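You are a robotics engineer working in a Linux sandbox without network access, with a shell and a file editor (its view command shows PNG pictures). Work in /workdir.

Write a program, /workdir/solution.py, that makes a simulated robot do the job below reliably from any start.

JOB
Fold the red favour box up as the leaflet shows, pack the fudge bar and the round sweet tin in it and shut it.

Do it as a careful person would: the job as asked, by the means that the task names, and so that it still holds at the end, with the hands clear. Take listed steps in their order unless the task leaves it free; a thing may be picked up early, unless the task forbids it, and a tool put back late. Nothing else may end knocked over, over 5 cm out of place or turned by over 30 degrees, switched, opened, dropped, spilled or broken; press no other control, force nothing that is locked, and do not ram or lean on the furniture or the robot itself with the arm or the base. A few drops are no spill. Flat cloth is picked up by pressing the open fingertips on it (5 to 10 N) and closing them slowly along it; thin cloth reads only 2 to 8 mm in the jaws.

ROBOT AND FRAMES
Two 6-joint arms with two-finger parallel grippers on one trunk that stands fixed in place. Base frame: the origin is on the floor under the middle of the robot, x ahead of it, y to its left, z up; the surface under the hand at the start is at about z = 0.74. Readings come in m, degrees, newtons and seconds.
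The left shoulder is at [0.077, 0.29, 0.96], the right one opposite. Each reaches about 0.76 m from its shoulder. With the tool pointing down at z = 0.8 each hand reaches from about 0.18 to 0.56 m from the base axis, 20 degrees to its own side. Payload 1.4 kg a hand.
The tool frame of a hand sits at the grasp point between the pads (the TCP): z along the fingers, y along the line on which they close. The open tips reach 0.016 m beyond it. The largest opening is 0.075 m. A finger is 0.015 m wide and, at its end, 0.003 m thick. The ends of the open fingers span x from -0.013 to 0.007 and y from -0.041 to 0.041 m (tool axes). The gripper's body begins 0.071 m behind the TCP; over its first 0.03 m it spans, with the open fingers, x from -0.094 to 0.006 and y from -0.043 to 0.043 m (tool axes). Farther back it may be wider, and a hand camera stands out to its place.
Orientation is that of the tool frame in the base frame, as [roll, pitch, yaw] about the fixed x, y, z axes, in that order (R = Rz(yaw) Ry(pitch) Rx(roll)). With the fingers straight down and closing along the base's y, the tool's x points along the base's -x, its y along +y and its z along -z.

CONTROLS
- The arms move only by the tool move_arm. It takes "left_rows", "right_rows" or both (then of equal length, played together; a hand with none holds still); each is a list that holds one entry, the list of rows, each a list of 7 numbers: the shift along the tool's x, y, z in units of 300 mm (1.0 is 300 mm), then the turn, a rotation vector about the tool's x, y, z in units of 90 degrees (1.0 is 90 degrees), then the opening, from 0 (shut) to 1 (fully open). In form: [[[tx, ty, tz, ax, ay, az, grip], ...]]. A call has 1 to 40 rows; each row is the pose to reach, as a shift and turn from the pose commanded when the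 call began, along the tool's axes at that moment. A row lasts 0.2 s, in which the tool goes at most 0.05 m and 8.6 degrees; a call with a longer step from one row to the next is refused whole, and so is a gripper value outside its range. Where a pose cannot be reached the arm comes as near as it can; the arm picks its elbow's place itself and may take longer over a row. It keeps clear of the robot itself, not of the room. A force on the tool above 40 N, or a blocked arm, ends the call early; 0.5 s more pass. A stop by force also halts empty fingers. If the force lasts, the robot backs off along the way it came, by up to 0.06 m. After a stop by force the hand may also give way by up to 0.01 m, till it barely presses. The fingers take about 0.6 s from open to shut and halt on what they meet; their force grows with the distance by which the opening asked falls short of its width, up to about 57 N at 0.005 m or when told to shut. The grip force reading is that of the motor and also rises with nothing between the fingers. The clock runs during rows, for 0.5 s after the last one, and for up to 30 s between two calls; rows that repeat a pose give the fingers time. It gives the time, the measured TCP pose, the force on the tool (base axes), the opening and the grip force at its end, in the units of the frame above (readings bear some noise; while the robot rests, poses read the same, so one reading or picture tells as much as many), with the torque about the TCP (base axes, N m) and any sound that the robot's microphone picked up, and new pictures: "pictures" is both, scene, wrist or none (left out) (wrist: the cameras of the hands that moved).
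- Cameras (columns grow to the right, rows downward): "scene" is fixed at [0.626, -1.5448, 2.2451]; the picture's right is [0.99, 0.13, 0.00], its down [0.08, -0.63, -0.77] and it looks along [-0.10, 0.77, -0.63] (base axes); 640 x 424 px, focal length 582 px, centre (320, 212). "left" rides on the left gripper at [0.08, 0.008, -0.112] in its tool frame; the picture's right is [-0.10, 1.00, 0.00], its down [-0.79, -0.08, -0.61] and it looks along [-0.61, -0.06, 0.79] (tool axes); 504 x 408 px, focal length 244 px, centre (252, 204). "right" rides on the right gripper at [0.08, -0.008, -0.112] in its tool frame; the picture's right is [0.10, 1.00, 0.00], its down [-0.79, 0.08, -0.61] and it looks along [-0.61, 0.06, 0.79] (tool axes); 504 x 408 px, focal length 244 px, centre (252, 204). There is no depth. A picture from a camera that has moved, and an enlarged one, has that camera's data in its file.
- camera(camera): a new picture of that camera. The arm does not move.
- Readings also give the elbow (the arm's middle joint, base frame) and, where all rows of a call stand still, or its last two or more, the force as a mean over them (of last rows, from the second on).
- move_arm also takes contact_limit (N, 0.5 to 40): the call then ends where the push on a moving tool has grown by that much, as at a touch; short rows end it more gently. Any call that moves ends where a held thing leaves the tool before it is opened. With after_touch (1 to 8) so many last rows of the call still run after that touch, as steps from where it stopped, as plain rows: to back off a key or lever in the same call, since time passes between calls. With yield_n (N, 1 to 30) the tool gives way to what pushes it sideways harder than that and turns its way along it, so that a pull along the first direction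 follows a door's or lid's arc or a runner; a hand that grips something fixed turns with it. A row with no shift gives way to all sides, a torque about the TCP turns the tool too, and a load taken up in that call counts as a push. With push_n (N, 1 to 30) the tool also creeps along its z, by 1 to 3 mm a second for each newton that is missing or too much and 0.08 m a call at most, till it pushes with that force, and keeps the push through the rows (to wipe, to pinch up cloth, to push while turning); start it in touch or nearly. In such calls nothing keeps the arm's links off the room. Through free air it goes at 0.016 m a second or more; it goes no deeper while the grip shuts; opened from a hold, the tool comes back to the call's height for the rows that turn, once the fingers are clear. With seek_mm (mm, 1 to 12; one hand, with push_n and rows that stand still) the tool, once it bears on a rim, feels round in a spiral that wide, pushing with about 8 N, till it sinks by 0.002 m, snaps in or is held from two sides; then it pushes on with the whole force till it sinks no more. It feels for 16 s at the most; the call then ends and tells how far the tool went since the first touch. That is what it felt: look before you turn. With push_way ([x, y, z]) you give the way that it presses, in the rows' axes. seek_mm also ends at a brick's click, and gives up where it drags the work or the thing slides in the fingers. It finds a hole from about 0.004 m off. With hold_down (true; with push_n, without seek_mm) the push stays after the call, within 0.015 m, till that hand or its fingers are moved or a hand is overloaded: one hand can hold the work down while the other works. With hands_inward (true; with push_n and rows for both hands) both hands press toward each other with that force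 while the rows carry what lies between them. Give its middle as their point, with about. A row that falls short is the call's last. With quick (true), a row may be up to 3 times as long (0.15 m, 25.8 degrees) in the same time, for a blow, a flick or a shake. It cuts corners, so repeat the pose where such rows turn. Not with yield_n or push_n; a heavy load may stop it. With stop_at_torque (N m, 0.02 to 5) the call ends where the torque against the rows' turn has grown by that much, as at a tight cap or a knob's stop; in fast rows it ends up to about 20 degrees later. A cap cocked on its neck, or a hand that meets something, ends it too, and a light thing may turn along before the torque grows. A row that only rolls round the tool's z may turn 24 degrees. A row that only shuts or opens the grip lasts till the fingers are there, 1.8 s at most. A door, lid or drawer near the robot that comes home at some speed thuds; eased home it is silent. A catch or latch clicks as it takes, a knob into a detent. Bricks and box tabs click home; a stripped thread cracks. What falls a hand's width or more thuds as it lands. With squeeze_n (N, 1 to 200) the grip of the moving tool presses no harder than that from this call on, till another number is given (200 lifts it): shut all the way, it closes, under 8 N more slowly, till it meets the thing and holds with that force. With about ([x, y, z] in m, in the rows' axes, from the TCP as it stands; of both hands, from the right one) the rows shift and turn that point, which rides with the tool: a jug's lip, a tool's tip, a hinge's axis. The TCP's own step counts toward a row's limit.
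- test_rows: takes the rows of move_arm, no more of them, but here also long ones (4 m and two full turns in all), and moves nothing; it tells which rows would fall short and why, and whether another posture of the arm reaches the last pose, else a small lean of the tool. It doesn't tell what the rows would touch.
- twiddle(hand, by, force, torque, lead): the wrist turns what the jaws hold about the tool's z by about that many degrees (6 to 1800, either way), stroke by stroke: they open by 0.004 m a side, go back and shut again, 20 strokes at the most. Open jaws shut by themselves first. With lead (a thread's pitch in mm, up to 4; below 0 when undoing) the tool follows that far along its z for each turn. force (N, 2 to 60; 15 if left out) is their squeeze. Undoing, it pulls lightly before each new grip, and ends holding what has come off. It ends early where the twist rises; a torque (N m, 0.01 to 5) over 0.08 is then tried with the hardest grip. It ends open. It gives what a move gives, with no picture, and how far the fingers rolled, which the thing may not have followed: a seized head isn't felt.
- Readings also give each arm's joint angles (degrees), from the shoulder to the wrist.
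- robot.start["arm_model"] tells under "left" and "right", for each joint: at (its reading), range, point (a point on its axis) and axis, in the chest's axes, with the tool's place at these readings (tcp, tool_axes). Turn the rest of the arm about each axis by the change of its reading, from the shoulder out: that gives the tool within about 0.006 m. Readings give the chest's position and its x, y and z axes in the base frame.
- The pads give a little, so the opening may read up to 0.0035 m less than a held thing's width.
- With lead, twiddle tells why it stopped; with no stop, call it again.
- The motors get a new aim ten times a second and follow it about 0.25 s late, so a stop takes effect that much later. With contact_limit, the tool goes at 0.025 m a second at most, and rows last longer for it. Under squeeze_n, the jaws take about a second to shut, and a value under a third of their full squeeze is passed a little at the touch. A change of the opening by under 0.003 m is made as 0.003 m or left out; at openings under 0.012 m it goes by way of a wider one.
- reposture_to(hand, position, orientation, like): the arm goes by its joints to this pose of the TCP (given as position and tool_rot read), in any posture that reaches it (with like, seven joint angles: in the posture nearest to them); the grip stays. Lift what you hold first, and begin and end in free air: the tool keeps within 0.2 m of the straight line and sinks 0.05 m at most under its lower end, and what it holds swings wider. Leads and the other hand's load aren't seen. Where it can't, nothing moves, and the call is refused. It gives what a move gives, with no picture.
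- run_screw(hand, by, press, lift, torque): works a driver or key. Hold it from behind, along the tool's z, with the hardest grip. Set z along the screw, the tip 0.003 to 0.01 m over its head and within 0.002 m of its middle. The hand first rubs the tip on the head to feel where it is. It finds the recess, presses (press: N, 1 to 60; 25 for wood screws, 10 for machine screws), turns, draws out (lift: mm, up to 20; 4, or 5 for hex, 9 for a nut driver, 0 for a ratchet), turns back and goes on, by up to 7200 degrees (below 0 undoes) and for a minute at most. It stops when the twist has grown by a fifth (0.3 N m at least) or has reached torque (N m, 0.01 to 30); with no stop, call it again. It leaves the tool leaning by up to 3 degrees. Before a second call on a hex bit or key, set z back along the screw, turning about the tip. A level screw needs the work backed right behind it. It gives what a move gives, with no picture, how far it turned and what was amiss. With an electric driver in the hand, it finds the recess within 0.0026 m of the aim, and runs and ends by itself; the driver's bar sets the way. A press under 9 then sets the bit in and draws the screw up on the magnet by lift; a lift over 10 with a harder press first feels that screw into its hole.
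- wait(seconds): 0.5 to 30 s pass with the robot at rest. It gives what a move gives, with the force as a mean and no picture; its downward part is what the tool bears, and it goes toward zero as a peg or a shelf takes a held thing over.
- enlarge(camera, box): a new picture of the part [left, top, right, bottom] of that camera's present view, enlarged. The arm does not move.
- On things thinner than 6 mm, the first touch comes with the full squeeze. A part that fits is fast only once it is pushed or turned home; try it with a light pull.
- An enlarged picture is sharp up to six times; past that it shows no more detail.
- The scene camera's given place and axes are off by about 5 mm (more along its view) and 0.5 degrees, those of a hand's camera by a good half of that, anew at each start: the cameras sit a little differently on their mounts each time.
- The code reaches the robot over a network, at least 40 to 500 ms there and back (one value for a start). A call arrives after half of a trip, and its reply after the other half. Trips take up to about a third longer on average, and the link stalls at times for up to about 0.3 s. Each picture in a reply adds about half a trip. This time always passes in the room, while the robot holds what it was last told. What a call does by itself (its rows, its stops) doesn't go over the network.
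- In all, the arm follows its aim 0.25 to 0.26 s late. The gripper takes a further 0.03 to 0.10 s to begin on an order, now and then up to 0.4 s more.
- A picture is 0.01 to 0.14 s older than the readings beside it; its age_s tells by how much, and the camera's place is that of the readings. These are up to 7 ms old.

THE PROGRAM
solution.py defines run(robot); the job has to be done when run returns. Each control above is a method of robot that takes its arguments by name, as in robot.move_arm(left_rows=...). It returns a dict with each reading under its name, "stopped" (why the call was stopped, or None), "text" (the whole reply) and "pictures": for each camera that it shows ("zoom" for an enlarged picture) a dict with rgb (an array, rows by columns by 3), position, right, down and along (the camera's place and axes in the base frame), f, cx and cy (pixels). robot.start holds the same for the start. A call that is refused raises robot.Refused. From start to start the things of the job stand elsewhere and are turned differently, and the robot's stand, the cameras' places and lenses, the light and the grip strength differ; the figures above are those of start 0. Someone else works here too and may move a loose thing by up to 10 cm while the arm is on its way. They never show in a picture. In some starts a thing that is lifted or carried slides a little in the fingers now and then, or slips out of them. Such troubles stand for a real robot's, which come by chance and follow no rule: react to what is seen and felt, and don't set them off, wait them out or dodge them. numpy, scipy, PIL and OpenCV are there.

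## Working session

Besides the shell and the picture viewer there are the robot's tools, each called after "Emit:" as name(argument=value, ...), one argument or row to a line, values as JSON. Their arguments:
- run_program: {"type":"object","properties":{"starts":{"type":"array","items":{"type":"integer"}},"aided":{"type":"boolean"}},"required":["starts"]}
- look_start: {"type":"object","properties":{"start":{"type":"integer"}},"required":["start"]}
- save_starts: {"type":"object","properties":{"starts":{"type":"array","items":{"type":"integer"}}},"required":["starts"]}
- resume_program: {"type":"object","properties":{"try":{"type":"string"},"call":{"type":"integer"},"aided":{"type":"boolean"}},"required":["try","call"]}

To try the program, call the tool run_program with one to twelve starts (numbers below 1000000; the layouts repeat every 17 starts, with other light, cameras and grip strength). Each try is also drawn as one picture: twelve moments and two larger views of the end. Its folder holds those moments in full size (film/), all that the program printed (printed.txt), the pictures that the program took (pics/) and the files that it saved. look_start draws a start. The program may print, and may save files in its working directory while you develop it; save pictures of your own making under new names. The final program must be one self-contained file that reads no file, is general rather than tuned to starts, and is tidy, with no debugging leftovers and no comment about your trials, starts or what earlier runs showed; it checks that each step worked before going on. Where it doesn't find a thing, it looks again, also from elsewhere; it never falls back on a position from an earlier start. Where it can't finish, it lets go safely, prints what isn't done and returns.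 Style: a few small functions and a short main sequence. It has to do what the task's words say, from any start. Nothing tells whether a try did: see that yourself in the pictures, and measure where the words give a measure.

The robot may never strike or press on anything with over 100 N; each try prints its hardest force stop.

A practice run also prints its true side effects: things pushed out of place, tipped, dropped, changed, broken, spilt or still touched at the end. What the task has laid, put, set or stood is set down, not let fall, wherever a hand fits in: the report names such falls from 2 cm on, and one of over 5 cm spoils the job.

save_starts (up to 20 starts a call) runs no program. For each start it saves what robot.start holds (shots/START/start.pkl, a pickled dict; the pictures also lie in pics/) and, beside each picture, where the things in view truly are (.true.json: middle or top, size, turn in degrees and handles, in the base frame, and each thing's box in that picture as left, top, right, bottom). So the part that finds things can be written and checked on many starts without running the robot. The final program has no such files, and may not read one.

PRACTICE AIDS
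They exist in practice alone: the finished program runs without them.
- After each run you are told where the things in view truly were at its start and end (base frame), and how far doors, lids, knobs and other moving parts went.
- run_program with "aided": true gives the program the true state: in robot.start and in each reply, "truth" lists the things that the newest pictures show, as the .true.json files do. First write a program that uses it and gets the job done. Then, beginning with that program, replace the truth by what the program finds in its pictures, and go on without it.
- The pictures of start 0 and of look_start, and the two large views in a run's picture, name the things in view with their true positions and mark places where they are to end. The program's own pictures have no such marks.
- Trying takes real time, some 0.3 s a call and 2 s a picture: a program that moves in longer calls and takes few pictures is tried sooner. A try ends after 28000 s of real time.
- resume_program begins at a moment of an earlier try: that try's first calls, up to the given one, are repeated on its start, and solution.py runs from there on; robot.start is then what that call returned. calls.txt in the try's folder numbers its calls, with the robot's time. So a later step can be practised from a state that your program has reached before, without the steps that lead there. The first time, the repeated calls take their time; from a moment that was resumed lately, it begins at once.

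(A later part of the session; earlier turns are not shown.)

```bash
cd /workdir/dev; cat exp.py harness.py go.py last.sh ed.py ld.py
```

```text
def stages(rig):
    for name in TODO: globals()['st_'+name](rig);mark(rig,name)
def st_cal(rig): find_blank(rig)
def st_sur(rig):
    B=rig.box[:3,3]
    for a,p,t in((rig.right,(.3,B[1]-.4,1.02),(.45,B[1]-.4,TABLE)),(rig.left,(.36,B[1]+.1,1.04),(.5,B[1]+.15,TABLE))): watch(a,p,np.array(t))
    rig.look([rig.view(c,.7) for c in('scene','left','right')]);stand_by(rig.right)
def st_front(rig):
    if not .33<rig.box[0,3]<.385: raise Failed("near")
    fold_front_wall(rig)
B=(.38,.21,-90);C=(.42,.19,-90);D=(.42,.17,-52)
A=(.36,.2,-55)
def st_toA(rig): carry(rig.left,on_table(*A))
def st_toB(rig): hold(rig.right,88);carry(rig.right,on_table(*B))
def st_back(rig): fold_back_wall(rig)
def st_ears(rig): fold_ears(rig.left,148,64);fold_ears(rig.right,148,64)
def st_rr(rig): raise_flap(rig.right)
def st_bars(rig): prop_walls(rig)
def st_sr(rig): lock_side(rig.right)

# ================= dev harness
import builtins,pickle,base64,zlib,traceback,time,sys,copy
from PIL import Image
np.set_printoptions(precision=1,suppress=True,linewidth=200)
_log=open('log.txt','w');DEV=dict(n=0,T={},k=0);CHEAT=0;FILM=SPLIT=()
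def print(*a): builtins.print(*a,file=_log,flush=True)
def LOCAL(rig): return type(rig.robot).__name__=='Sim'
def abbr(n): return ''.join(w[0] for w in n.split())
def I(v): return ' '.join(str(int(round(x))) for x in v)
def caller(skip=('approach','begin','<genexpr>','watch','_look','_plan','_move')):
    f=sys._getframe(2)
    while f.f_code.co_name in skip: f=f.f_back
    return f.f_code.co_name
_call=Rig.call
def _logged(rig,control,**kw):
    r=_call(rig,control,**kw);DEV['n']+=1
    for x in r.get('truth',[]): DEV['T'][x['name'].replace('red favour box ','')]=dict(x,n=DEV['n'])
    for l in r.get('text','').split('\n'):
        if l and not l.startswith(('clock','left_','right_','chest')) and not any(k in l for k in('joints allow','as was asked','its own','taken','stops so far')): print('!NOTE',DEV['n'],l[:150].replace('; the commanded pose is now the measured one',''))
    if r.get('stopped') and LOCAL(rig): print('!STOP',r['stopped'])
    return r
Rig.call=_logged
def tbox():
    b=DEV['T']['red favour box'];return pose(b['centre'],b['yaw']*Z)
def tang(c): return DEV['T'].get(c,{}).get('now',0)
def tstr(every=False):
    if 'red favour box' not in DEV['T']: return ''
    b=DEV['T']['red favour box'];old=DEV.setdefault('old',{});o=f"[{b['centre'][0]*1000:.0f} {b['centre'][1]*1000:.0f} {b['yaw']:.0f}"+(f" z{b['centre'][2]*1000-741.4:.0f} t{b.get('tilt')}]" if b.get('tilt') else ']')
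    if not every and o==old.get('box'): o=''
    else: old['box']=o
    for c in CREASES:
        if abs(tang(c)-(0 if every else old.get(c,0)))>1.9: o+=f" {abbr(c)}:{tang(c):.0f}";old[c]=tang(c)
    return o
def estr(rig): return '('+I(rig.tracker.state[[0,1,5]]*(1000,1000,1))+') '+' '.join(f"{abbr(c)}:{rig.angle(c):.0f}" for c in CREASES if c not in rig.known)
def show(arm,tag='',pt=TIP*Z):
    rig=arm.rig;B=inv(rig.box);t=''
    if LOCAL(rig): t=' '.join(f"{a}/{abbr(b) if b in PANELS else b}={f:.0f}" for (a,b),f in rig.robot.touch.items() if f>.5 and a[0]==arm.hand[0].upper() and not(b=='front wall' and f>45));rig.robot.touch.clear()
    print('.',DEV['n'],tag,arm.hand[0],I(apply(B@arm.tool,pt)*1000),'e',I((apply(B@arm.tool,pt)-apply(B@arm.goal,pt))*1000),'F',I(B[:3,:3]@rig.readings[arm.hand+'_ft_force']),f"w{arm.width*1000:.1f}",tstr(),t)
def save(im,name=None):
    DEV['k']+=1;Image.fromarray(im).save(f"{name or 'z'}{DEV['k']}.png")
EYE=(.15,.55,.3)
def zoom(rig,at=(0,.03,.06),half=.2):
    if LOCAL(rig): save(rig.robot.view(apply(rig.box,np.add(at,EYE)),apply(rig.box,at),150*norm(EYE)/half))
_m=Arm.move
def _move(arm,*steps,**k):
    for part in [[s] for s in steps] if caller() in SPLIT else [steps]:
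        try: _m(arm,*part,**k)
        finally:
            show(arm,caller()[-9:]+(' <'+I(-10*part[0].pose[:3,2]@arm.rig.box[:3,:3])+'|'+I(10*part[0].pose[:3,0]@arm.rig.box[:3,:3])+'>' if caller() in SPLIT else ''),part[-1].point)
            if caller() in FILM: zoom(arm.rig)
Arm.move=_move
_p=Arm.plan
def _plan(arm,*steps):
    S=_p(arm,*steps);c=[arm.strain(s)[1][:,0] for s in S]
    if np.max(c)>15: print('?' if np.max(c)<100 else '!','plan',caller(),arm.hand[0],*[f'{i}:'+''.join(f'{n}{v:.0f}' for n,v in zip('jch',r) if v>15) for i,r in enumerate(c) if r.max()>15])
    return S
Arm.plan=_plan
def digest(rgb): return zlib.crc32(np.ascontiguousarray(rgb[::7,::7]).tobytes())
_V=View.__init__
def _view(v,camera,picture,arms):
    _V(v,camera,picture,arms);DEV.setdefault('views',[]).append((camera,{k:digest(x) if k=='rgb' else x for k,x in picture.items()},arms))
View.__init__=_view
def freeze(rig):
    return dict(dev=DEV,arms=[{k:v for k,v in a.__dict__.items() if k!='rig'} for a in rig.arms],tracker=rig.tracker.__dict__,room=rig.room.__dict__,
            rig={k:v for k,v in rig.__dict__.items() if k not in('robot','readings','left','right','arms','tracker','room')},readings={k:v for k,v in rig.readings.items() if k not in('pictures','truth','arm_model')})
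_l=Rig.look;_f=Tracker.fit
def _fit(t,*a):
    r=_f(t,*a);DEV['fit']=r[2],r[3];return r
Tracker.fit=_fit
def _look(rig,*a,**k):
    st=freeze(rig);st.pop('room');st=copy.deepcopy(st);t=rig.tracker;err=views=None
    try: views=_l(rig,*a,**k)
    except Failed as e: err=e
    st.update(views=DEV.pop('views'),T=DEV['T'],after=t.state,caller=caller());pickle.dump(st,open(f"look{DEV['n']:04d}.pkl",'wb'))
    q=' '.join(f'{b}/{a}' for a,b in zip(*DEV['fit']))
    if 'red favour box' not in DEV['T']: print('!' if err else '+',DEV['n'],'look',caller(),q,estr(rig))
    else:
        true=np.r_[tbox()[:2,3],turn_of(tbox())[2]];d=t.state[[0,1,5]]-true
        if caller()=='find_blank': DEV['off']=d*(1,1,0)
        d=(d-DEV['off'])*(1000,1000,1);bad=[c for c in CREASES if abs(rig.angle(c)-tang(c))>5 and DEV['T'].get(c,{}).get('n',0)>DEV['n']-3 and rig.known.get(c)!=90]
        wrong=err or bad or (abs(d)>(4,4,2)).any()
        print('!' if wrong else '+',DEV['n'],'look',caller(),q,'LOST'*bool(err),'d',I(d),*[f"{abbr(c)}:{rig.angle(c):.0f}/{tang(c):.0f}" for c in CREASES if c in bad or c in st['rig']['bent']])
        if CHEAT and wrong:
            t.__dict__.update(st['tracker']);t.state[[0,1,5]]=true+DEV['off'];rig.bent=set();err=None
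            for c in CREASES:
                if c not in rig.known: t.state[slot(c)]=tang(c)
    if err: raise err
    return views
Rig.look=_look
def mark(rig,name):
    pickle.dump(freeze(rig),open(f'mark_{name}.pkl','wb'));print('MARK',name,DEV['n'],f"t={rig.readings['clock']:.0f}",tstr(True) or estr(rig))
    if LOCAL(rig): pickle.dump(rig.robot,open(f'sim_{name}.pkl','wb'))
def restore(robot,st):
    rig=Rig.__new__(Rig);rig.__dict__.update(st['rig']);rig.robot=robot;rig.readings=st['readings'];DEV.update(st['dev']);DEV['k']=0
    rig.tracker=Tracker.__new__(Tracker);rig.tracker.__dict__.update(st['tracker']);rig.room=Room();rig.room.__dict__.update(st.get('room',{}))
    rig.left,rig.right=rig.arms=Arm.__new__(Arm),Arm.__new__(Arm)
    for a,d in zip(rig.arms,st['arms']): a.__dict__.update(d);a.rig=rig
    return rig
def run(robot):
    if RESUME:
        marks=pickle.loads(zlib.decompress(base64.b64decode(RESUME)))
        rig=restore(robot,min(marks,key=lambda m:sum(norm(np.subtract(m['readings'][k],robot.start[k])) for k in('left_position','right_position'))))
    else:
        rig=Rig(robot)
        for x in robot.start.get('truth',[]): DEV['T'][x['name'].replace('red favour box ','')]=x
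    try: stages(rig)
    except Exception: print('!',(lambda t:t.strip().split(chr(10))[-1] if "Failed:" in t else t[-700:])(traceback.format_exc(-3)));show(rig.left);show(rig.right);zoom(rig)
_follow=Arm.follow
def _checked(arm,rows,**o):
    q=np.array([r[0] for r in rows]);m=np.minimum(q-LOWEST,HIGHEST-q).min(0)
    if m.min()<0: print('!LIMIT',arm.hand,m)
    return _follow(arm,rows,**o)
Arm.follow=_checked
"""go.py real|local START[,START] stage,stage [from=mark[@rundir]] [set=code] [k=v sim options]"""
import sys,os,glob,zlib,base64,pickle,re,time
os.environ['OPENBLAS_NUM_THREADS']='1'
sys.path.insert(0,'/workdir/dev')
mode,starts,todo=sys.argv[1],sys.argv[2].split(','),sys.argv[3].split(',');opt=dict(a.split('=',1) for a in sys.argv[4:]);start=int(starts[0])
frm=opt.pop('from',None);cols=int(opt.pop('cols',4));exp=opt.pop('exp','exp.py');show=opt.pop('v','.?!M');wd=opt.pop('wd',f'/tmp/loc{start}');res=''
if frm:
    M=[]
    for s in starts:
        if mode=='local': f=f'{wd}/mark_{frm}.pkl'
        else: f=sorted(glob.glob(f"/workdir/runs/{frm.split('@')[1] if '@' in frm else ''}*_start{s}/mark_{frm.split('@')[0]}.pkl"))[-1]
        M.append(pickle.load(open(f,'rb')))
        if mode=='real': print('resume try',f.split('/')[-2],'call',M[-1]['dev']['n'])
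    res=base64.b64encode(zlib.compress(pickle.dumps(M))).decode()
src=''.join(open(f).read() for f in sorted(glob.glob('/workdir/dev/src/*.py')))+open('/workdir/dev/harness.py').read()+open('/workdir/dev/'+exp).read()+f'\nTODO={todo!r}\nRESUME={res!r}\n'+opt.pop('set','')+'\n'
if mode=='real': open('/workdir/solution.py','w').write(src);sys.exit()
import sim,util
os.makedirs(wd,exist_ok=True);os.chdir(wd)
for f in glob.glob('*.png')+glob.glob('look*'): os.remove(f)
open('prog.py','w').write(src);t0=time.time()
robot=pickle.load(open(f'sim_{frm}.pkl','rb')) if frm else sim.Sim(start,**{k:eval(v) for k,v in opt.items()})
G={};exec(compile(src,wd+'/prog.py','exec'),G);G['run'](robot)
print(''.join(l for l in open('log.txt') if (l[0] in show or l[0] not in '.+?!M') and not re.match(r'\. \d+ (end_front|let_go)',l)),f'real {time.time()-t0:.0f}s')
f=sorted(glob.glob('z*.png'),key=lambda s:int(re.findall(r'\d+',s)[0]))
if f: util.montage(f,cols,'/workdir/pics/z.png')
#!/bin/bash
# print last run's output and make a montage of its z*.png
d=$(ls -d /workdir/runs/* | sort -V | tail -1); echo $d
[ -z "$Q" ] && cut -c1-${W:-260} $d/log.txt
cd /workdir/dev; python3 -c "
from util import *
import re
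f=sorted(glob.glob('$d/z*.png'),key=lambda s:[int(x) for x in re.findall(r'\d+',os.path.basename(s))])
if f: montage(f,${1:-3},'/workdir/pics/z.png',${2:-1})
"
"""edit helpers: fn(file,text) replaces/adds top-level defs or methods by name; sub(file,a,b)"""
import re,glob
def path(f): return glob.glob(f'/workdir/dev/src/{f}_*.py')[0] if len(f)==1 else '/workdir/dev/'+f
def sub(f,a,b):
    s=open(path(f)).read();assert s.count(a)==1,(s.count(a),a);open(path(f),'w').write(s.replace(a,b))
def span(s,name,ind):
    m=re.search(rf'^{ind}(def|class) {name}\b',s,re.M);assert m,name
    e=re.compile(rf'\n+(?=^ {{0,{len(ind)}}}[^\s]|\Z)',re.M).search(s,m.end());return m.start(),e.start()
def fn(f,text,name=None):
    text=text.strip('\n');ind,_,nm=re.match(r'( *)(def|class) (\w+)',text).groups();s=open(path(f)).read();i,j=span(s,name or nm,ind);open(path(f),'w').write(s[:i]+text+s[j:])
def rm(f,name,ind=''):
    s=open(path(f)).read();i,j=span(s,name,ind);open(path(f),'w').write(s[:i]+s[j:].lstrip('\n'))
def show(f,*names):
    s=open(path(f)).read()
    for n in names:
        ind=re.search(rf'^( *)(def|class) {n}\b',s,re.M)[1];i,j=span(s,n,ind);print(s[i:j])
from base import *
import zlib,json,copy
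from PIL import Image
_P={}
def pics(d):
    if d not in _P:
        _P[d]={}
        for f in glob.glob(d+'/pics/*.png'):
            a=np.array(Image.open(f).convert('RGB'));_P[d][zlib.crc32(np.ascontiguousarray(a[::7,::7]).tobytes())]=f
    return _P[d]
def load(f,after=True):
    st=pickle.load(open(f,'rb'));P=pics(os.path.dirname(f));t=Tracker.__new__(Tracker);t.__dict__.update(st['tracker'])
    if after: t.state=st['after']
    V=[View(c,dict(p,rgb=np.array(Image.open(P[p['rgb']]).convert('RGB'))),a) for c,p,a in st['views']]
    for v in V: t.hide_robot(v)
    return st,t,V
def looks(run): return sorted(glob.glob(f'/workdir/runs/{run}/look*.pkl'))
def grid(ims,cols,name='z',scale=1):
    h=max(i.shape[0] for i in ims);w=max(i.shape[1] for i in ims);o=np.zeros((h*-(-len(ims)//cols),w*cols,3),np.uint8)
    for k,i in enumerate(ims): o[k//cols*h:k//cols*h+i.shape[0],k%cols*w:k%cols*w+i.shape[1]]=np.nan_to_num(i)
    Image.fromarray(cv2.resize(o,None,fx=scale,fy=scale,interpolation=cv2.INTER_AREA)).save(f'/workdir/pics/{name}.png')
def replay(f,rig=None,**k):
    """run Rig.look on a saved look; with rig given, keep its tracker"""
    st,t,V=load(f,False);r=Rig.__new__(Rig);r.__dict__.update(dict(trusted={'left','right'}),**st['rig']);r.readings=st['readings'];r.tracker=rig.tracker if rig else t
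    if rig: r.trusted=rig.trusted
    if k.pop('first',0): r.trusted=set()
    r.left,r.right=r.arms=Arm.__new__(Arm),Arm.__new__(Arm)
    for a,d in zip(r.arms,st['arms']): a.__dict__.update(d);a.rig=r
    for v in V: r.tracker.hide_robot(v)
    r.view=lambda c,s=0:[v for v in V if v.camera==c][0];r.st=st;r.V=V;r.good=r.look(**k);return r
```

```bash
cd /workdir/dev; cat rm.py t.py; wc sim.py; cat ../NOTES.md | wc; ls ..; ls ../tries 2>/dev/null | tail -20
```

```text
from ld import *
I=[];R={}
for s in(0,2,3,5,7,8,10,11,12,13,15,16):
    room=Room();r=None;o=''
    for k,f in enumerate(looks(f'051_start{s}')[:8]):
        r=replay(f,r,**({} if k else dict(first=1,ranges=[(.35,180)])));t=r.tracker;o+=f'{len(r.good)}{len(r.trusted)} '
        for v in r.good:
            if v.camera in r.trusted: room.add(v,t.camera(v,t.state),r.box)
    try: room.survey(r.panels())
    except Failed as e: print(s,e);continue
    sc,bare,tall=room.debug;R[s]=room.__dict__
    g=np.mean([r.st['T'][n]['centre'] for n in('fudge bar','round sweet tin')],0)
    print(s,o,round(sc,2),(room.things['board'][:2,3]-g[:2])*1000,(r.box[:2,3]-r.st['T']['red favour box']['centre'][:2])*1000)
    seen,b,p,_=room.votes
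    I.append(np.stack([255*(room.to_tall<0),200*b/(seen+1e-6)+55*bare,255*(room.gap_to('board',PLAN+.005*Z)<0)+60*(seen==0)],-1).clip(0,255)[50:260,40:320][::-1,::-1])
pickle.dump(R,open('/tmp/rooms.pkl','wb'));grid(I,4,scale=1)
from ld import *
R=pickle.load(open('/tmp/rooms.pkl','rb'))
for s in R:
    room=Room();room.__dict__.update(R[s]);r=None
    if s==2: continue
    st,t,V=load(looks(f'051_start{s}')[7])
    v=V[2];eye=t.camera(v,t.state);o=''
    for n,tn in(('board',''),('fudge bar','fudge bar'),('sweet tin','round sweet tin')):
        c=room.things['board'][:3,3]+(n!='board')*SIZES[n]*Z;t.hide_robot(v)
        room.locate(n,v,eye,c,.2);room.locate(n,v,eye,room.things[n][:3,3],.15);sc=room.debug;T=room.things[n];x=st['T'].get(tn)
        o+=f' | {sc:.2f}'
        if x: o+=f" {(T[:2,3]-x['centre'][:2]-t.state[:2]+st['T']['red favour box']['centre'][:2])*1000} {(turn_of(T)[2]-x['yaw']+90)%180-90:.0f}"
        p=apply(inv(eye),T[:3,3]);cv2.circle(v.cover,v.project(p).astype(int).tolist(),int(.05*v.focal/p[2]),0,-1);room.locate(n,v,eye,c,.2);o+=f' 2nd {room.debug:.2f}'*bool(x)
        room.things[n]=pose(np.add(x['centre'],SIZES[n]*Z/2),x['yaw']*Z) if x else T
    print(s,o)
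  193   755 16253 sim.py
     46    1311    7439
NOTES.md
dev
pics
runs
shots
solution.py
start0
```

```bash
cd /workdir/dev; cat dry.py; sed -n 1,40p sim.py | cut -c1-260
```

```text
from base import *
import time,types
class Mock:
    def __init__(s): s.start=util.start(15)
    def wait(s,**k): return {}
LOG=[]
def put(arm,q,w):
    T=link_poses(arm.hand,q)[-1];r=arm.rig.readings;arm.aim=q;arm.jaws=w
    r[arm.hand+'_position']=T[:3,3];r[arm.hand+'_tool_rot']=Rotation.from_matrix(T[:3,:3]).as_euler('xyz',degrees=True);r[arm.hand+'_gripper_width']=max(w,WID[0])
WID=[.0028]
def _move(arm,*steps,**k):
    for s in steps:
        q,c=arm.strain(s);c=c[:,0]
        if s.panels is None:
            c[1]=0;b=hull(link_poses(arm.hand,q[0]),s.jaws);c[2]=300*(((BALL_MARGIN-(norm(b-b.clip(*BEAM),axis=1)-BALL_RADIUS))/.022).max().clip(0))**4
        LOG.append((sys._getframe(1).f_code.co_name,c,q[0]));put(arm,q[0],s.jaws)
Arm.move=_move;Arm.travel=lambda a,s:put(a,a.solve(s.pose),s.jaws);Arm.trim=lambda a:0;Rig.look=lambda r,*a:0
def rig_at(p,**ang):
    rig=Rig(MOCK);rig.expect_box(on_table(*p));LOG.clear();WID[0]=.0028
    for c in CREASES:
        a=''.join(w[0] for w in c.split())
        if a in ang:
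            rig.expect({c:ang[a]})
            if ang[a]==90:rig.known[c]=90
    for a in rig.arms: put(a,joints_for(a.hand,hand_at((.3,p[1]-.04-.3*a.side,.98),-Z,-X)),JAWS)
    return rig
MOCK=Mock()
W=dict(fw=76,bw=55);E=dict(W,rfe=74,rbe=74,lfe=74,lbe=74);R=dict(E,fw=90,bw=90,rfe=90,rbe=90,row=90,rwt=90,riw=90);F=dict(R,lfe=90,lbe=90,low=90,lwt=90,liw=90);G=dict(F,llw=88,rlw=88,tf=53)
def front(p): r=rig_at(p);fold_front_wall(r)
def back(p): r=rig_at(p,fw=80);fold_back_wall(r)
def earsL(p): r=rig_at(p,**W);fold_ears(r.left,148,60)
def earsR(p): r=rig_at(p,**W);fold_ears(r.right,148,60)
def raiseR(p): r=rig_at(p,**E);raise_flap(r.right)
def lockR(p): r=rig_at(p,**E,row=45);prop_walls(r);WID[0]=.0086;roll_flap(r.right);r.expect(flap(r.right,90,90,90));seat_tabs(r.right)
def ears2(p): r=rig_at(p,**R);fold_ears(r.left,174,80)
def raiseL(p): r=rig_at(p,**R);raise_flap(r.left)
def lockL(p): r=rig_at(p,**R,low=45);hold(r.right);WID[0]=.0086;roll_flap(r.left);r.expect(flap(r.left,90,90,90));seat_tabs(r.left)
def wingL(p): r=rig_at(p,**F);fold_wing(r.left)
def wingR(p): r=rig_at(p,**F,llw=88);fold_wing(r.right)
def tuck(p): r=rig_at(p,**F,llw=88,rlw=88);fold_tuck(r)
def shut(p): r=rig_at(p,**G);shut_lid(r)
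def cost(f,p):
    try: f(p)
    except Failed as e: return 9999
    return min(9999,max(c.sum() for n,c,q in LOG))
def detail(f,p):
    try: f(p)
    except Failed as e: print(e)
    print(f.__name__,p,*[f'{i}{n[:4]}:'+''.join(f'{k}{v:.0f}' for k,v in zip('jch',c) if v>8) for i,(n,c,q) in enumerate(LOG) if c.max()>8])
"""Local MuJoCo stand-in for the robot API (dev only)."""
import mujoco,pickle,json,sys,copy
from scipy.spatial import ConvexHull
from PIL import Image
exec(open('/workdir/dev/src/a_geom.py').read())
import util
LINKS=[(T[:3,3],a) for T,a in zip(LINK_SHIFTS,LINK_AXES)]
KP=np.array([400,400,400,22,15,15.]);KD=np.array([25,25,18,1.2,.7,.3]);DEAD=np.array([.05,.25,.2,.5,.55,.5])
def S(v): return ' '.join(f'{x:.6g}' for x in np.ravel(v))
def quat(T): return S(np.roll(Rotation.from_matrix(T[:3,:3]).as_quat(),1))
def prism(o,t=CARD/2): return np.r_[o+t*Z,o-t*Z]
def boxv(c,h): return np.array([np.add(c,np.multiply(h,(a,b,d))) for a in(-1,1) for b in(-1,1) for d in(-1,1)])
def cyl(a,b,r,n=10):
    a,b=np.array(a,float),np.array(b,float);u=unit(np.cross(b-a,[.3,.5,.8]));v=unit(np.cross(b-a,u))
    return np.array([p+r*(u*cos(t)+v*sin(t)) for p in(a,b) for t in np.arange(n)*360/n])
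SECT=[(16,-5,4.7,0,2.2),(13,-7.5,6.1,0,2.5),(-71,-75,7,1.5,17.5),(-10,-28,5.5,2,5.4),(-35,-54,6,2.5,15),(-71,-54,6,3,20),(-45,-71,5,3,18),(-51,-94,5,3,20),(-71,-94,5,3,20),(-35,-54,5,3,14),(-45,-71,5,3,19),(-60,-71,5,3,19)]
def fing(i,j,sd): return np.array([(x,sd*y,z) for z,x0,x1,y0,y1 in SECT[i:j+1] for x in(x0,x1) for y in(y0,y1)])/1000
RED=(200,55,45);DARK=(60,58,56)
class Refused(Exception): pass
class Sim:
    Refused=Refused
    def __init__(s,n,box=None,K=3.3,yld=29,mu=.7,mucard=.4,rho=.6,seed=None,err=1):
        rng=s.rng=np.random.default_rng(n if seed is None else seed);st=util.start(n%17);tr=util.truth(n%17);s.yld=np.radians(yld)
        b=tr['red favour box'];box=box or (*b['centre'][:2],b['yaw'])
        s.vis=[];A=[];s.sc=st['pictures']['scene']
        def mesh(body,v,col,name=None,cls='hand',draw=True):
            k=len(A);A.append(f'<mesh name="m{k}" vertex="{S(v)}"/>')
            if draw: s.vis.append((body,v,col))
            return f'<geom name="{name or body}#{k}" type="mesh" mesh="m{k}" class="{cls}"/>'
        def bx(body,c,h,col,cls,name=None,draw=True):
            A.append('')
            if draw: s.vis.append((body,boxv(c,h),col))
            return f'<geom name="{name or body}#{len(A)-1}" type="box" pos="{S(c)}" size="{S(h)}" class="{cls}"/>'
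        def cap(body,a,b,r,col,name):
            A.append('');s.vis.append((body,cyl(a,b,r),col));return f'<geom name="{name}#{len(A)-1}" type="capsule" fromto="{S([a,b])}" size="{r}" class="hand"/>'
        def panel(nm):
            p=PANELS[nm];o=p.outline;g=''
            if nm=='floor':
                s.vis.append((nm,prism(o),RED));g=bx(nm,(0,0,0),(.099,.0665,.0014),RED,'card',draw=False)
                for sd in(1,-1):
```

```bash
cd /workdir/dev; cat > /tmp/v.py <<'E'
from ld import *
I=[]
for s in(0,3,5,12):
    st,t,V=load(looks(f'051_start{s}')[7])
    I+= [cv2.resize(V[0].rgb,(504,378)),V[2].rgb,V[1].rgb]
grid(I,3,scale=.72)
E
PYTHONPATH=. python3 /tmp/v.py; cat base.py; cat util.py | head -30
```

```text
import os;os.environ['OPENBLAS_NUM_THREADS']='1'
import glob,util,pickle,sys
for _f in sorted(glob.glob('/workdir/dev/src/*.py')): exec(compile(open(_f).read(),_f,'exec'))
np.set_printoptions(precision=1,suppress=True,linewidth=200)
LAY=[(*b['centre'][:2],b['yaw']) for s in range(17) for b in [util.truth(s)['red favour box']]]
def boxpose(x,y,yaw): return pose((x,y,TABLE+CARD/2),yaw*Z)
def margin(hand,T,w=0):
    q=joints_for(hand,T);b=hull(link_poses(hand,q),w)
    return min((q-LOWEST).min(),(HIGHEST-q).min()),(norm(b-b.clip(*BEAM),axis=1)-BALL_RADIUS).min()
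import numpy as np, cv2, pickle, json, glob, os
from PIL import Image
def start(s): return pickle.load(open(f'/workdir/shots/{s}/start.pkl','rb'))
def truth(s):
    o={}
    for c in ['scene','left','right']:
        for x in json.load(open(f'/workdir/shots/{s}/pics/000_{c}.true.json'))['things']: o[x['name']]=x
    return o
def loadpic(p):
    d=json.load(open(p.replace('.png','.json')))
    d={k:(np.array(v) if isinstance(v,list) else v) for k,v in d.items()}
    d['rgb']=np.array(Image.open(p).convert('RGB')); return d
def proj(p,X):
    d=np.asarray(X,float)-p['position']; z=d@p['along']
    return np.stack([p['cx']+p['f']*(d@p['right'])/z,p['cy']+p['f']*(d@p['down'])/z],-1)
def montage(ims,cols,path,scale=1):
    ims=[Image.open(i) if isinstance(i,str) else (Image.fromarray(i) if isinstance(i,np.ndarray) else i) for i in ims]
    w=max(i.width for i in ims);h=max(i.height for i in ims)
    W=Image.new('RGB',(w*cols,h*((len(ims)+cols-1)//cols)))
    for k,i in enumerate(ims): W.paste(i,(w*(k%cols),h*(k//cols)))
    if scale!=1: W=W.resize((int(W.width*scale),int(W.height*scale)),Image.LANCZOS)
    W.save(path)Traceback (most recent call last):
  File "/tmp/v.py", line 1, in <module>
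    from ld import *
  File "/workdir/dev/ld.py", line 1, in <module>
    from base import *
  File "/workdir/dev/base.py", line 2, in <module>
    import glob,util,pickle,sys
  File "/workdir/dev/util.py", line 1, in <module>
    import numpy as np, cv2, pickle, json, glob, os
ModuleNotFoundError: No module named 'cv2'
```

View /workdir/pics/z.png

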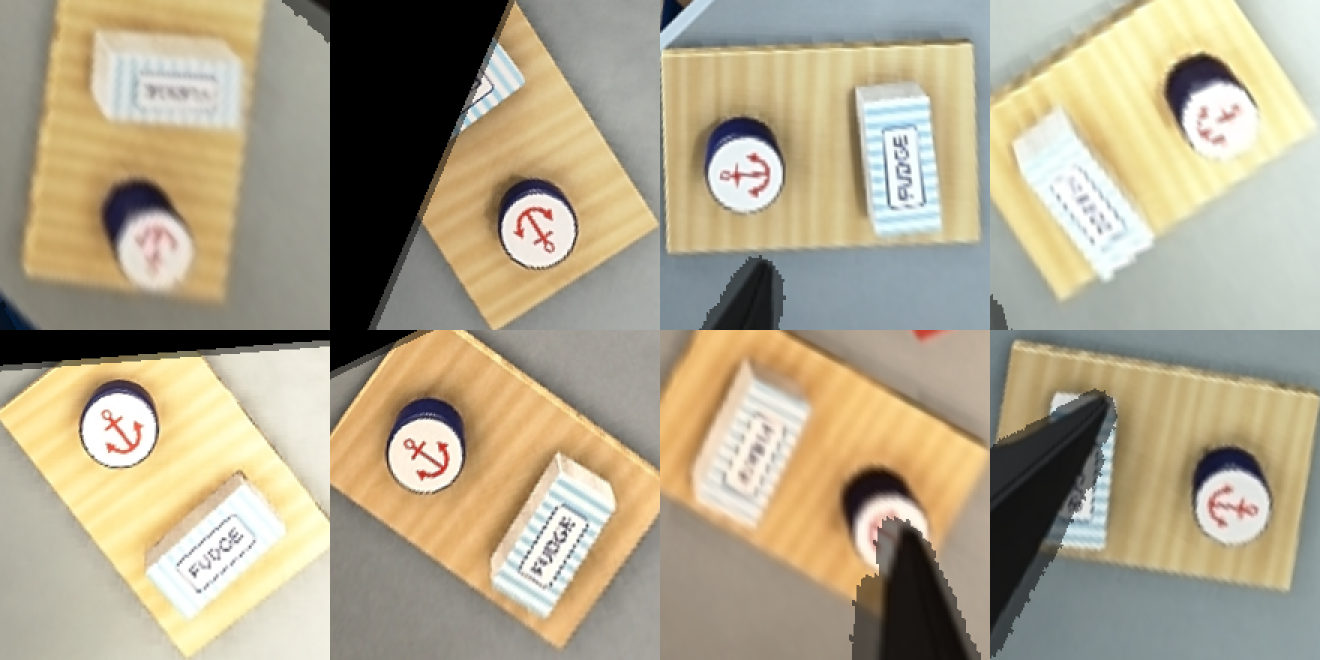

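```bash
cd /workdir/dev; cat > py <<'E'
#!/bin/bash
cd /workdir/dev; PYTHONPATH=/workdir/dev:$PYTHONPATH exec python3 "$@"
E
chmod +x py; ./py /tmp/v.py
```

```text
(no output)
```

View /workdir/pics/z.png

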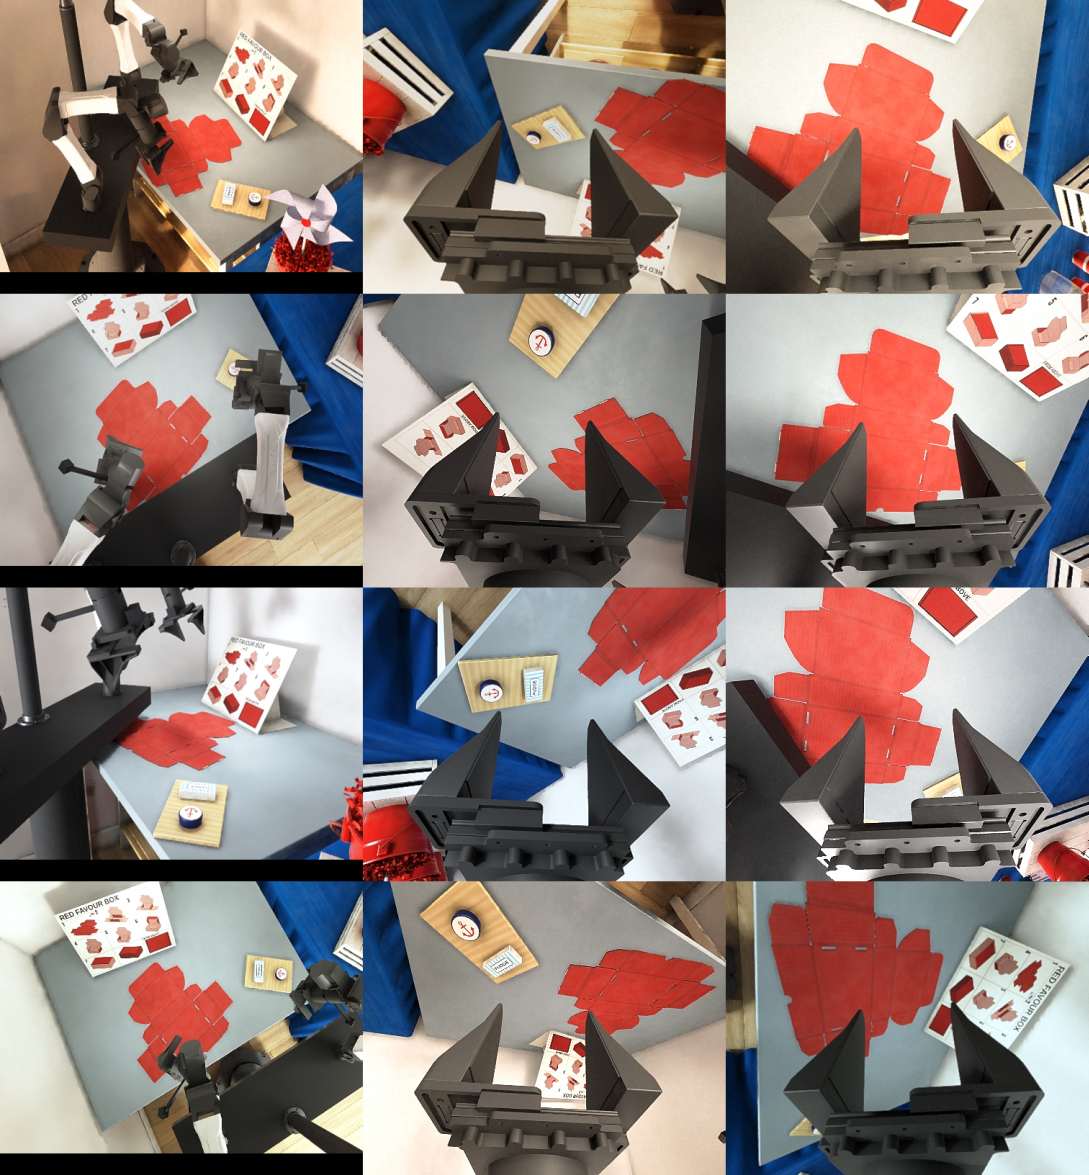

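```bash
cd /workdir/dev; sed -n 41,193p sim.py | grep -n -i -E "board|leaflet|fudge|tin|table|wall'" | cut -c1-330; ls /tmp/rooms.pkl; cat > /tmp/q.py <<'E'
from base import *
for s in range(17):
    t=util.truth(s);b=on_table(*LAY[s])
    print(s,[ (n[:5],*np.round(t[n]['centre'][:2],2).tolist(),round(t[n].get('yaw',0))) for n in t if 'favour box' not in n or 'leaf' in n])
E
./py /tmp/q.py
```

```text
3:                head=f'<body name="floor" pos="{box[0]} {box[1]} {TABLE+CARD/2}" quat="{quat(pose(turn=box[2]*Z))}"><freejoint name="floor"/><site name="lefta" pos="-.1013 0 .0018"/><site name="righta" pos=".1013 0 .0018"/>'
35:        f,t=tr['fudge bar'],tr['round sweet tin'];mid=(np.array(f['centre'])+t['centre'])/2;d=np.subtract(f['centre'],t['centre'])
36:        items=f'<body name="board" pos="{S(mid[:2])} .7445" euler="0 0 {np.degrees(np.arctan2(d[1],d[0]))}"><freejoint/>'+bx('board',(0,0,0),(.11,.07,.0045),(225,190,130),'item')+'</body>'
37:        items+=f'<body name="fudge" pos="{S(f["centre"][:2])} .7585" euler="0 0 {f["yaw"]}"><freejoint name="fudge"/>'+bx('fudge',(0,0,0),(.045,.022,.0095),(205,220,235),'item')+'</body>'
38:        items+=f'<body name="tin" pos="{S(t["centre"][:2])} .759"><freejoint name="tin"/>'+mesh('tin',cyl((0,0,-.01),(0,0,.01),.027,20),(30,30,70),cls='item')+'</body>'
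41:<asset>{''.join(A)}</asset><worldbody><geom name="table#" type="plane" pos="0 0 {TABLE}" size="2 2 1" friction=".4"/>{bx('world',(-.03,0,.88),(.16,.47,.04),(30,30,30),'item','beam')}{blank}{arms}{items}</worldbody>
55:                if len(P)<3: continue
60:                if body=='tin' and e[2]>.5:c=(235,235,235)
95:        for b,n in(('floor','red favour box'),('fudge','fudge bar'),('tin','round sweet tin')):
134:            if dd>-1e-6 or P[:,2].max()<.02: continue
142:            if (hi<=lo).any(): continue
/tmp/rooms.pkl
0 [('fudge', 0.55, -0.09, -94), ('round', 0.66, -0.1, -98)]
1 [('fudge', 0.72, -0.0, 43), ('round', 0.65, 0.08, 39)]
2 [('fudge', 0.63, 0.03, 137), ('round', 0.56, -0.04, 133)]
3 [('fudge', 0.32, -0.54, -53), ('round', 0.41, -0.48, -57), ('sweet', 0.37, -0.51, -57)]
4 [('fudge', 0.61, -0.09, -109), ('round', 0.71, -0.13, -113)]
5 [('fudge', 0.46, -0.06, -174), ('round', 0.46, -0.17, -178), ('water', 0.42, -0.66, 135)]
6 [('fudge', 0.38, -0.22, -86), ('round', 0.49, -0.22, -90), ('shred', 0.3, -0.79, -60), ('left ', 0.35, -0.71, 0), ('flora', 0.31, -0.73, -60), ('small', 0.31, -0.73, -60)]
7 [('fudge', 0.63, -0.1, 38), ('round', 0.57, -0.01, 34)]
8 [('fudge', 0.49, -0.02, -115), ('round', 0.58, -0.07, -119), ('water', 0.46, -0.63, 135)]
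9 [('fudge', 0.45, -0.16, -131), ('round', 0.53, -0.24, -135), ('shred', 0.3, -0.66, -60), ('left ', 0.4, -0.66, 0), ('small', 0.36, -0.68, -60)]
10 [('fudge', 0.59, -0.05, -151), ('round', 0.64, -0.14, -155)]
11 [('fudge', 0.44, -0.19, 132), ('round', 0.36, -0.26, 128), ('sweet', 0.4, -0.22, 128)]
12 [('fudge', 0.5, -0.19, 148), ('round', 0.43, -0.27, 144), ('shred', 0.42, -0.7, -60), ('left ', 0.4, -0.66, 0), ('small', 0.36, -0.68, -60), ('water', -0.02, -0.57, 90), ('sweet', 0.47, -0.23, 144)]
13 [('fudge', 0.58, -0.05, -26), ('round', 0.63, 0.04, -30)]
14 [('fudge', 0.65, -0.06, -151), ('round', 0.69, -0.16, -155)]
15 [('fudge', 0.62, -0.02, -164), ('round', 0.64, -0.12, -168), ('water', 0.53, -0.63, 135)]
16 [('fudge', 0.5, -0.26, -5), ('round', 0.52, -0.15, -9), ('shred', 0.34, -0.74, -60), ('left ', 0.4, -0.66, 0), ('small', 0.36, -0.68, -60)]
```

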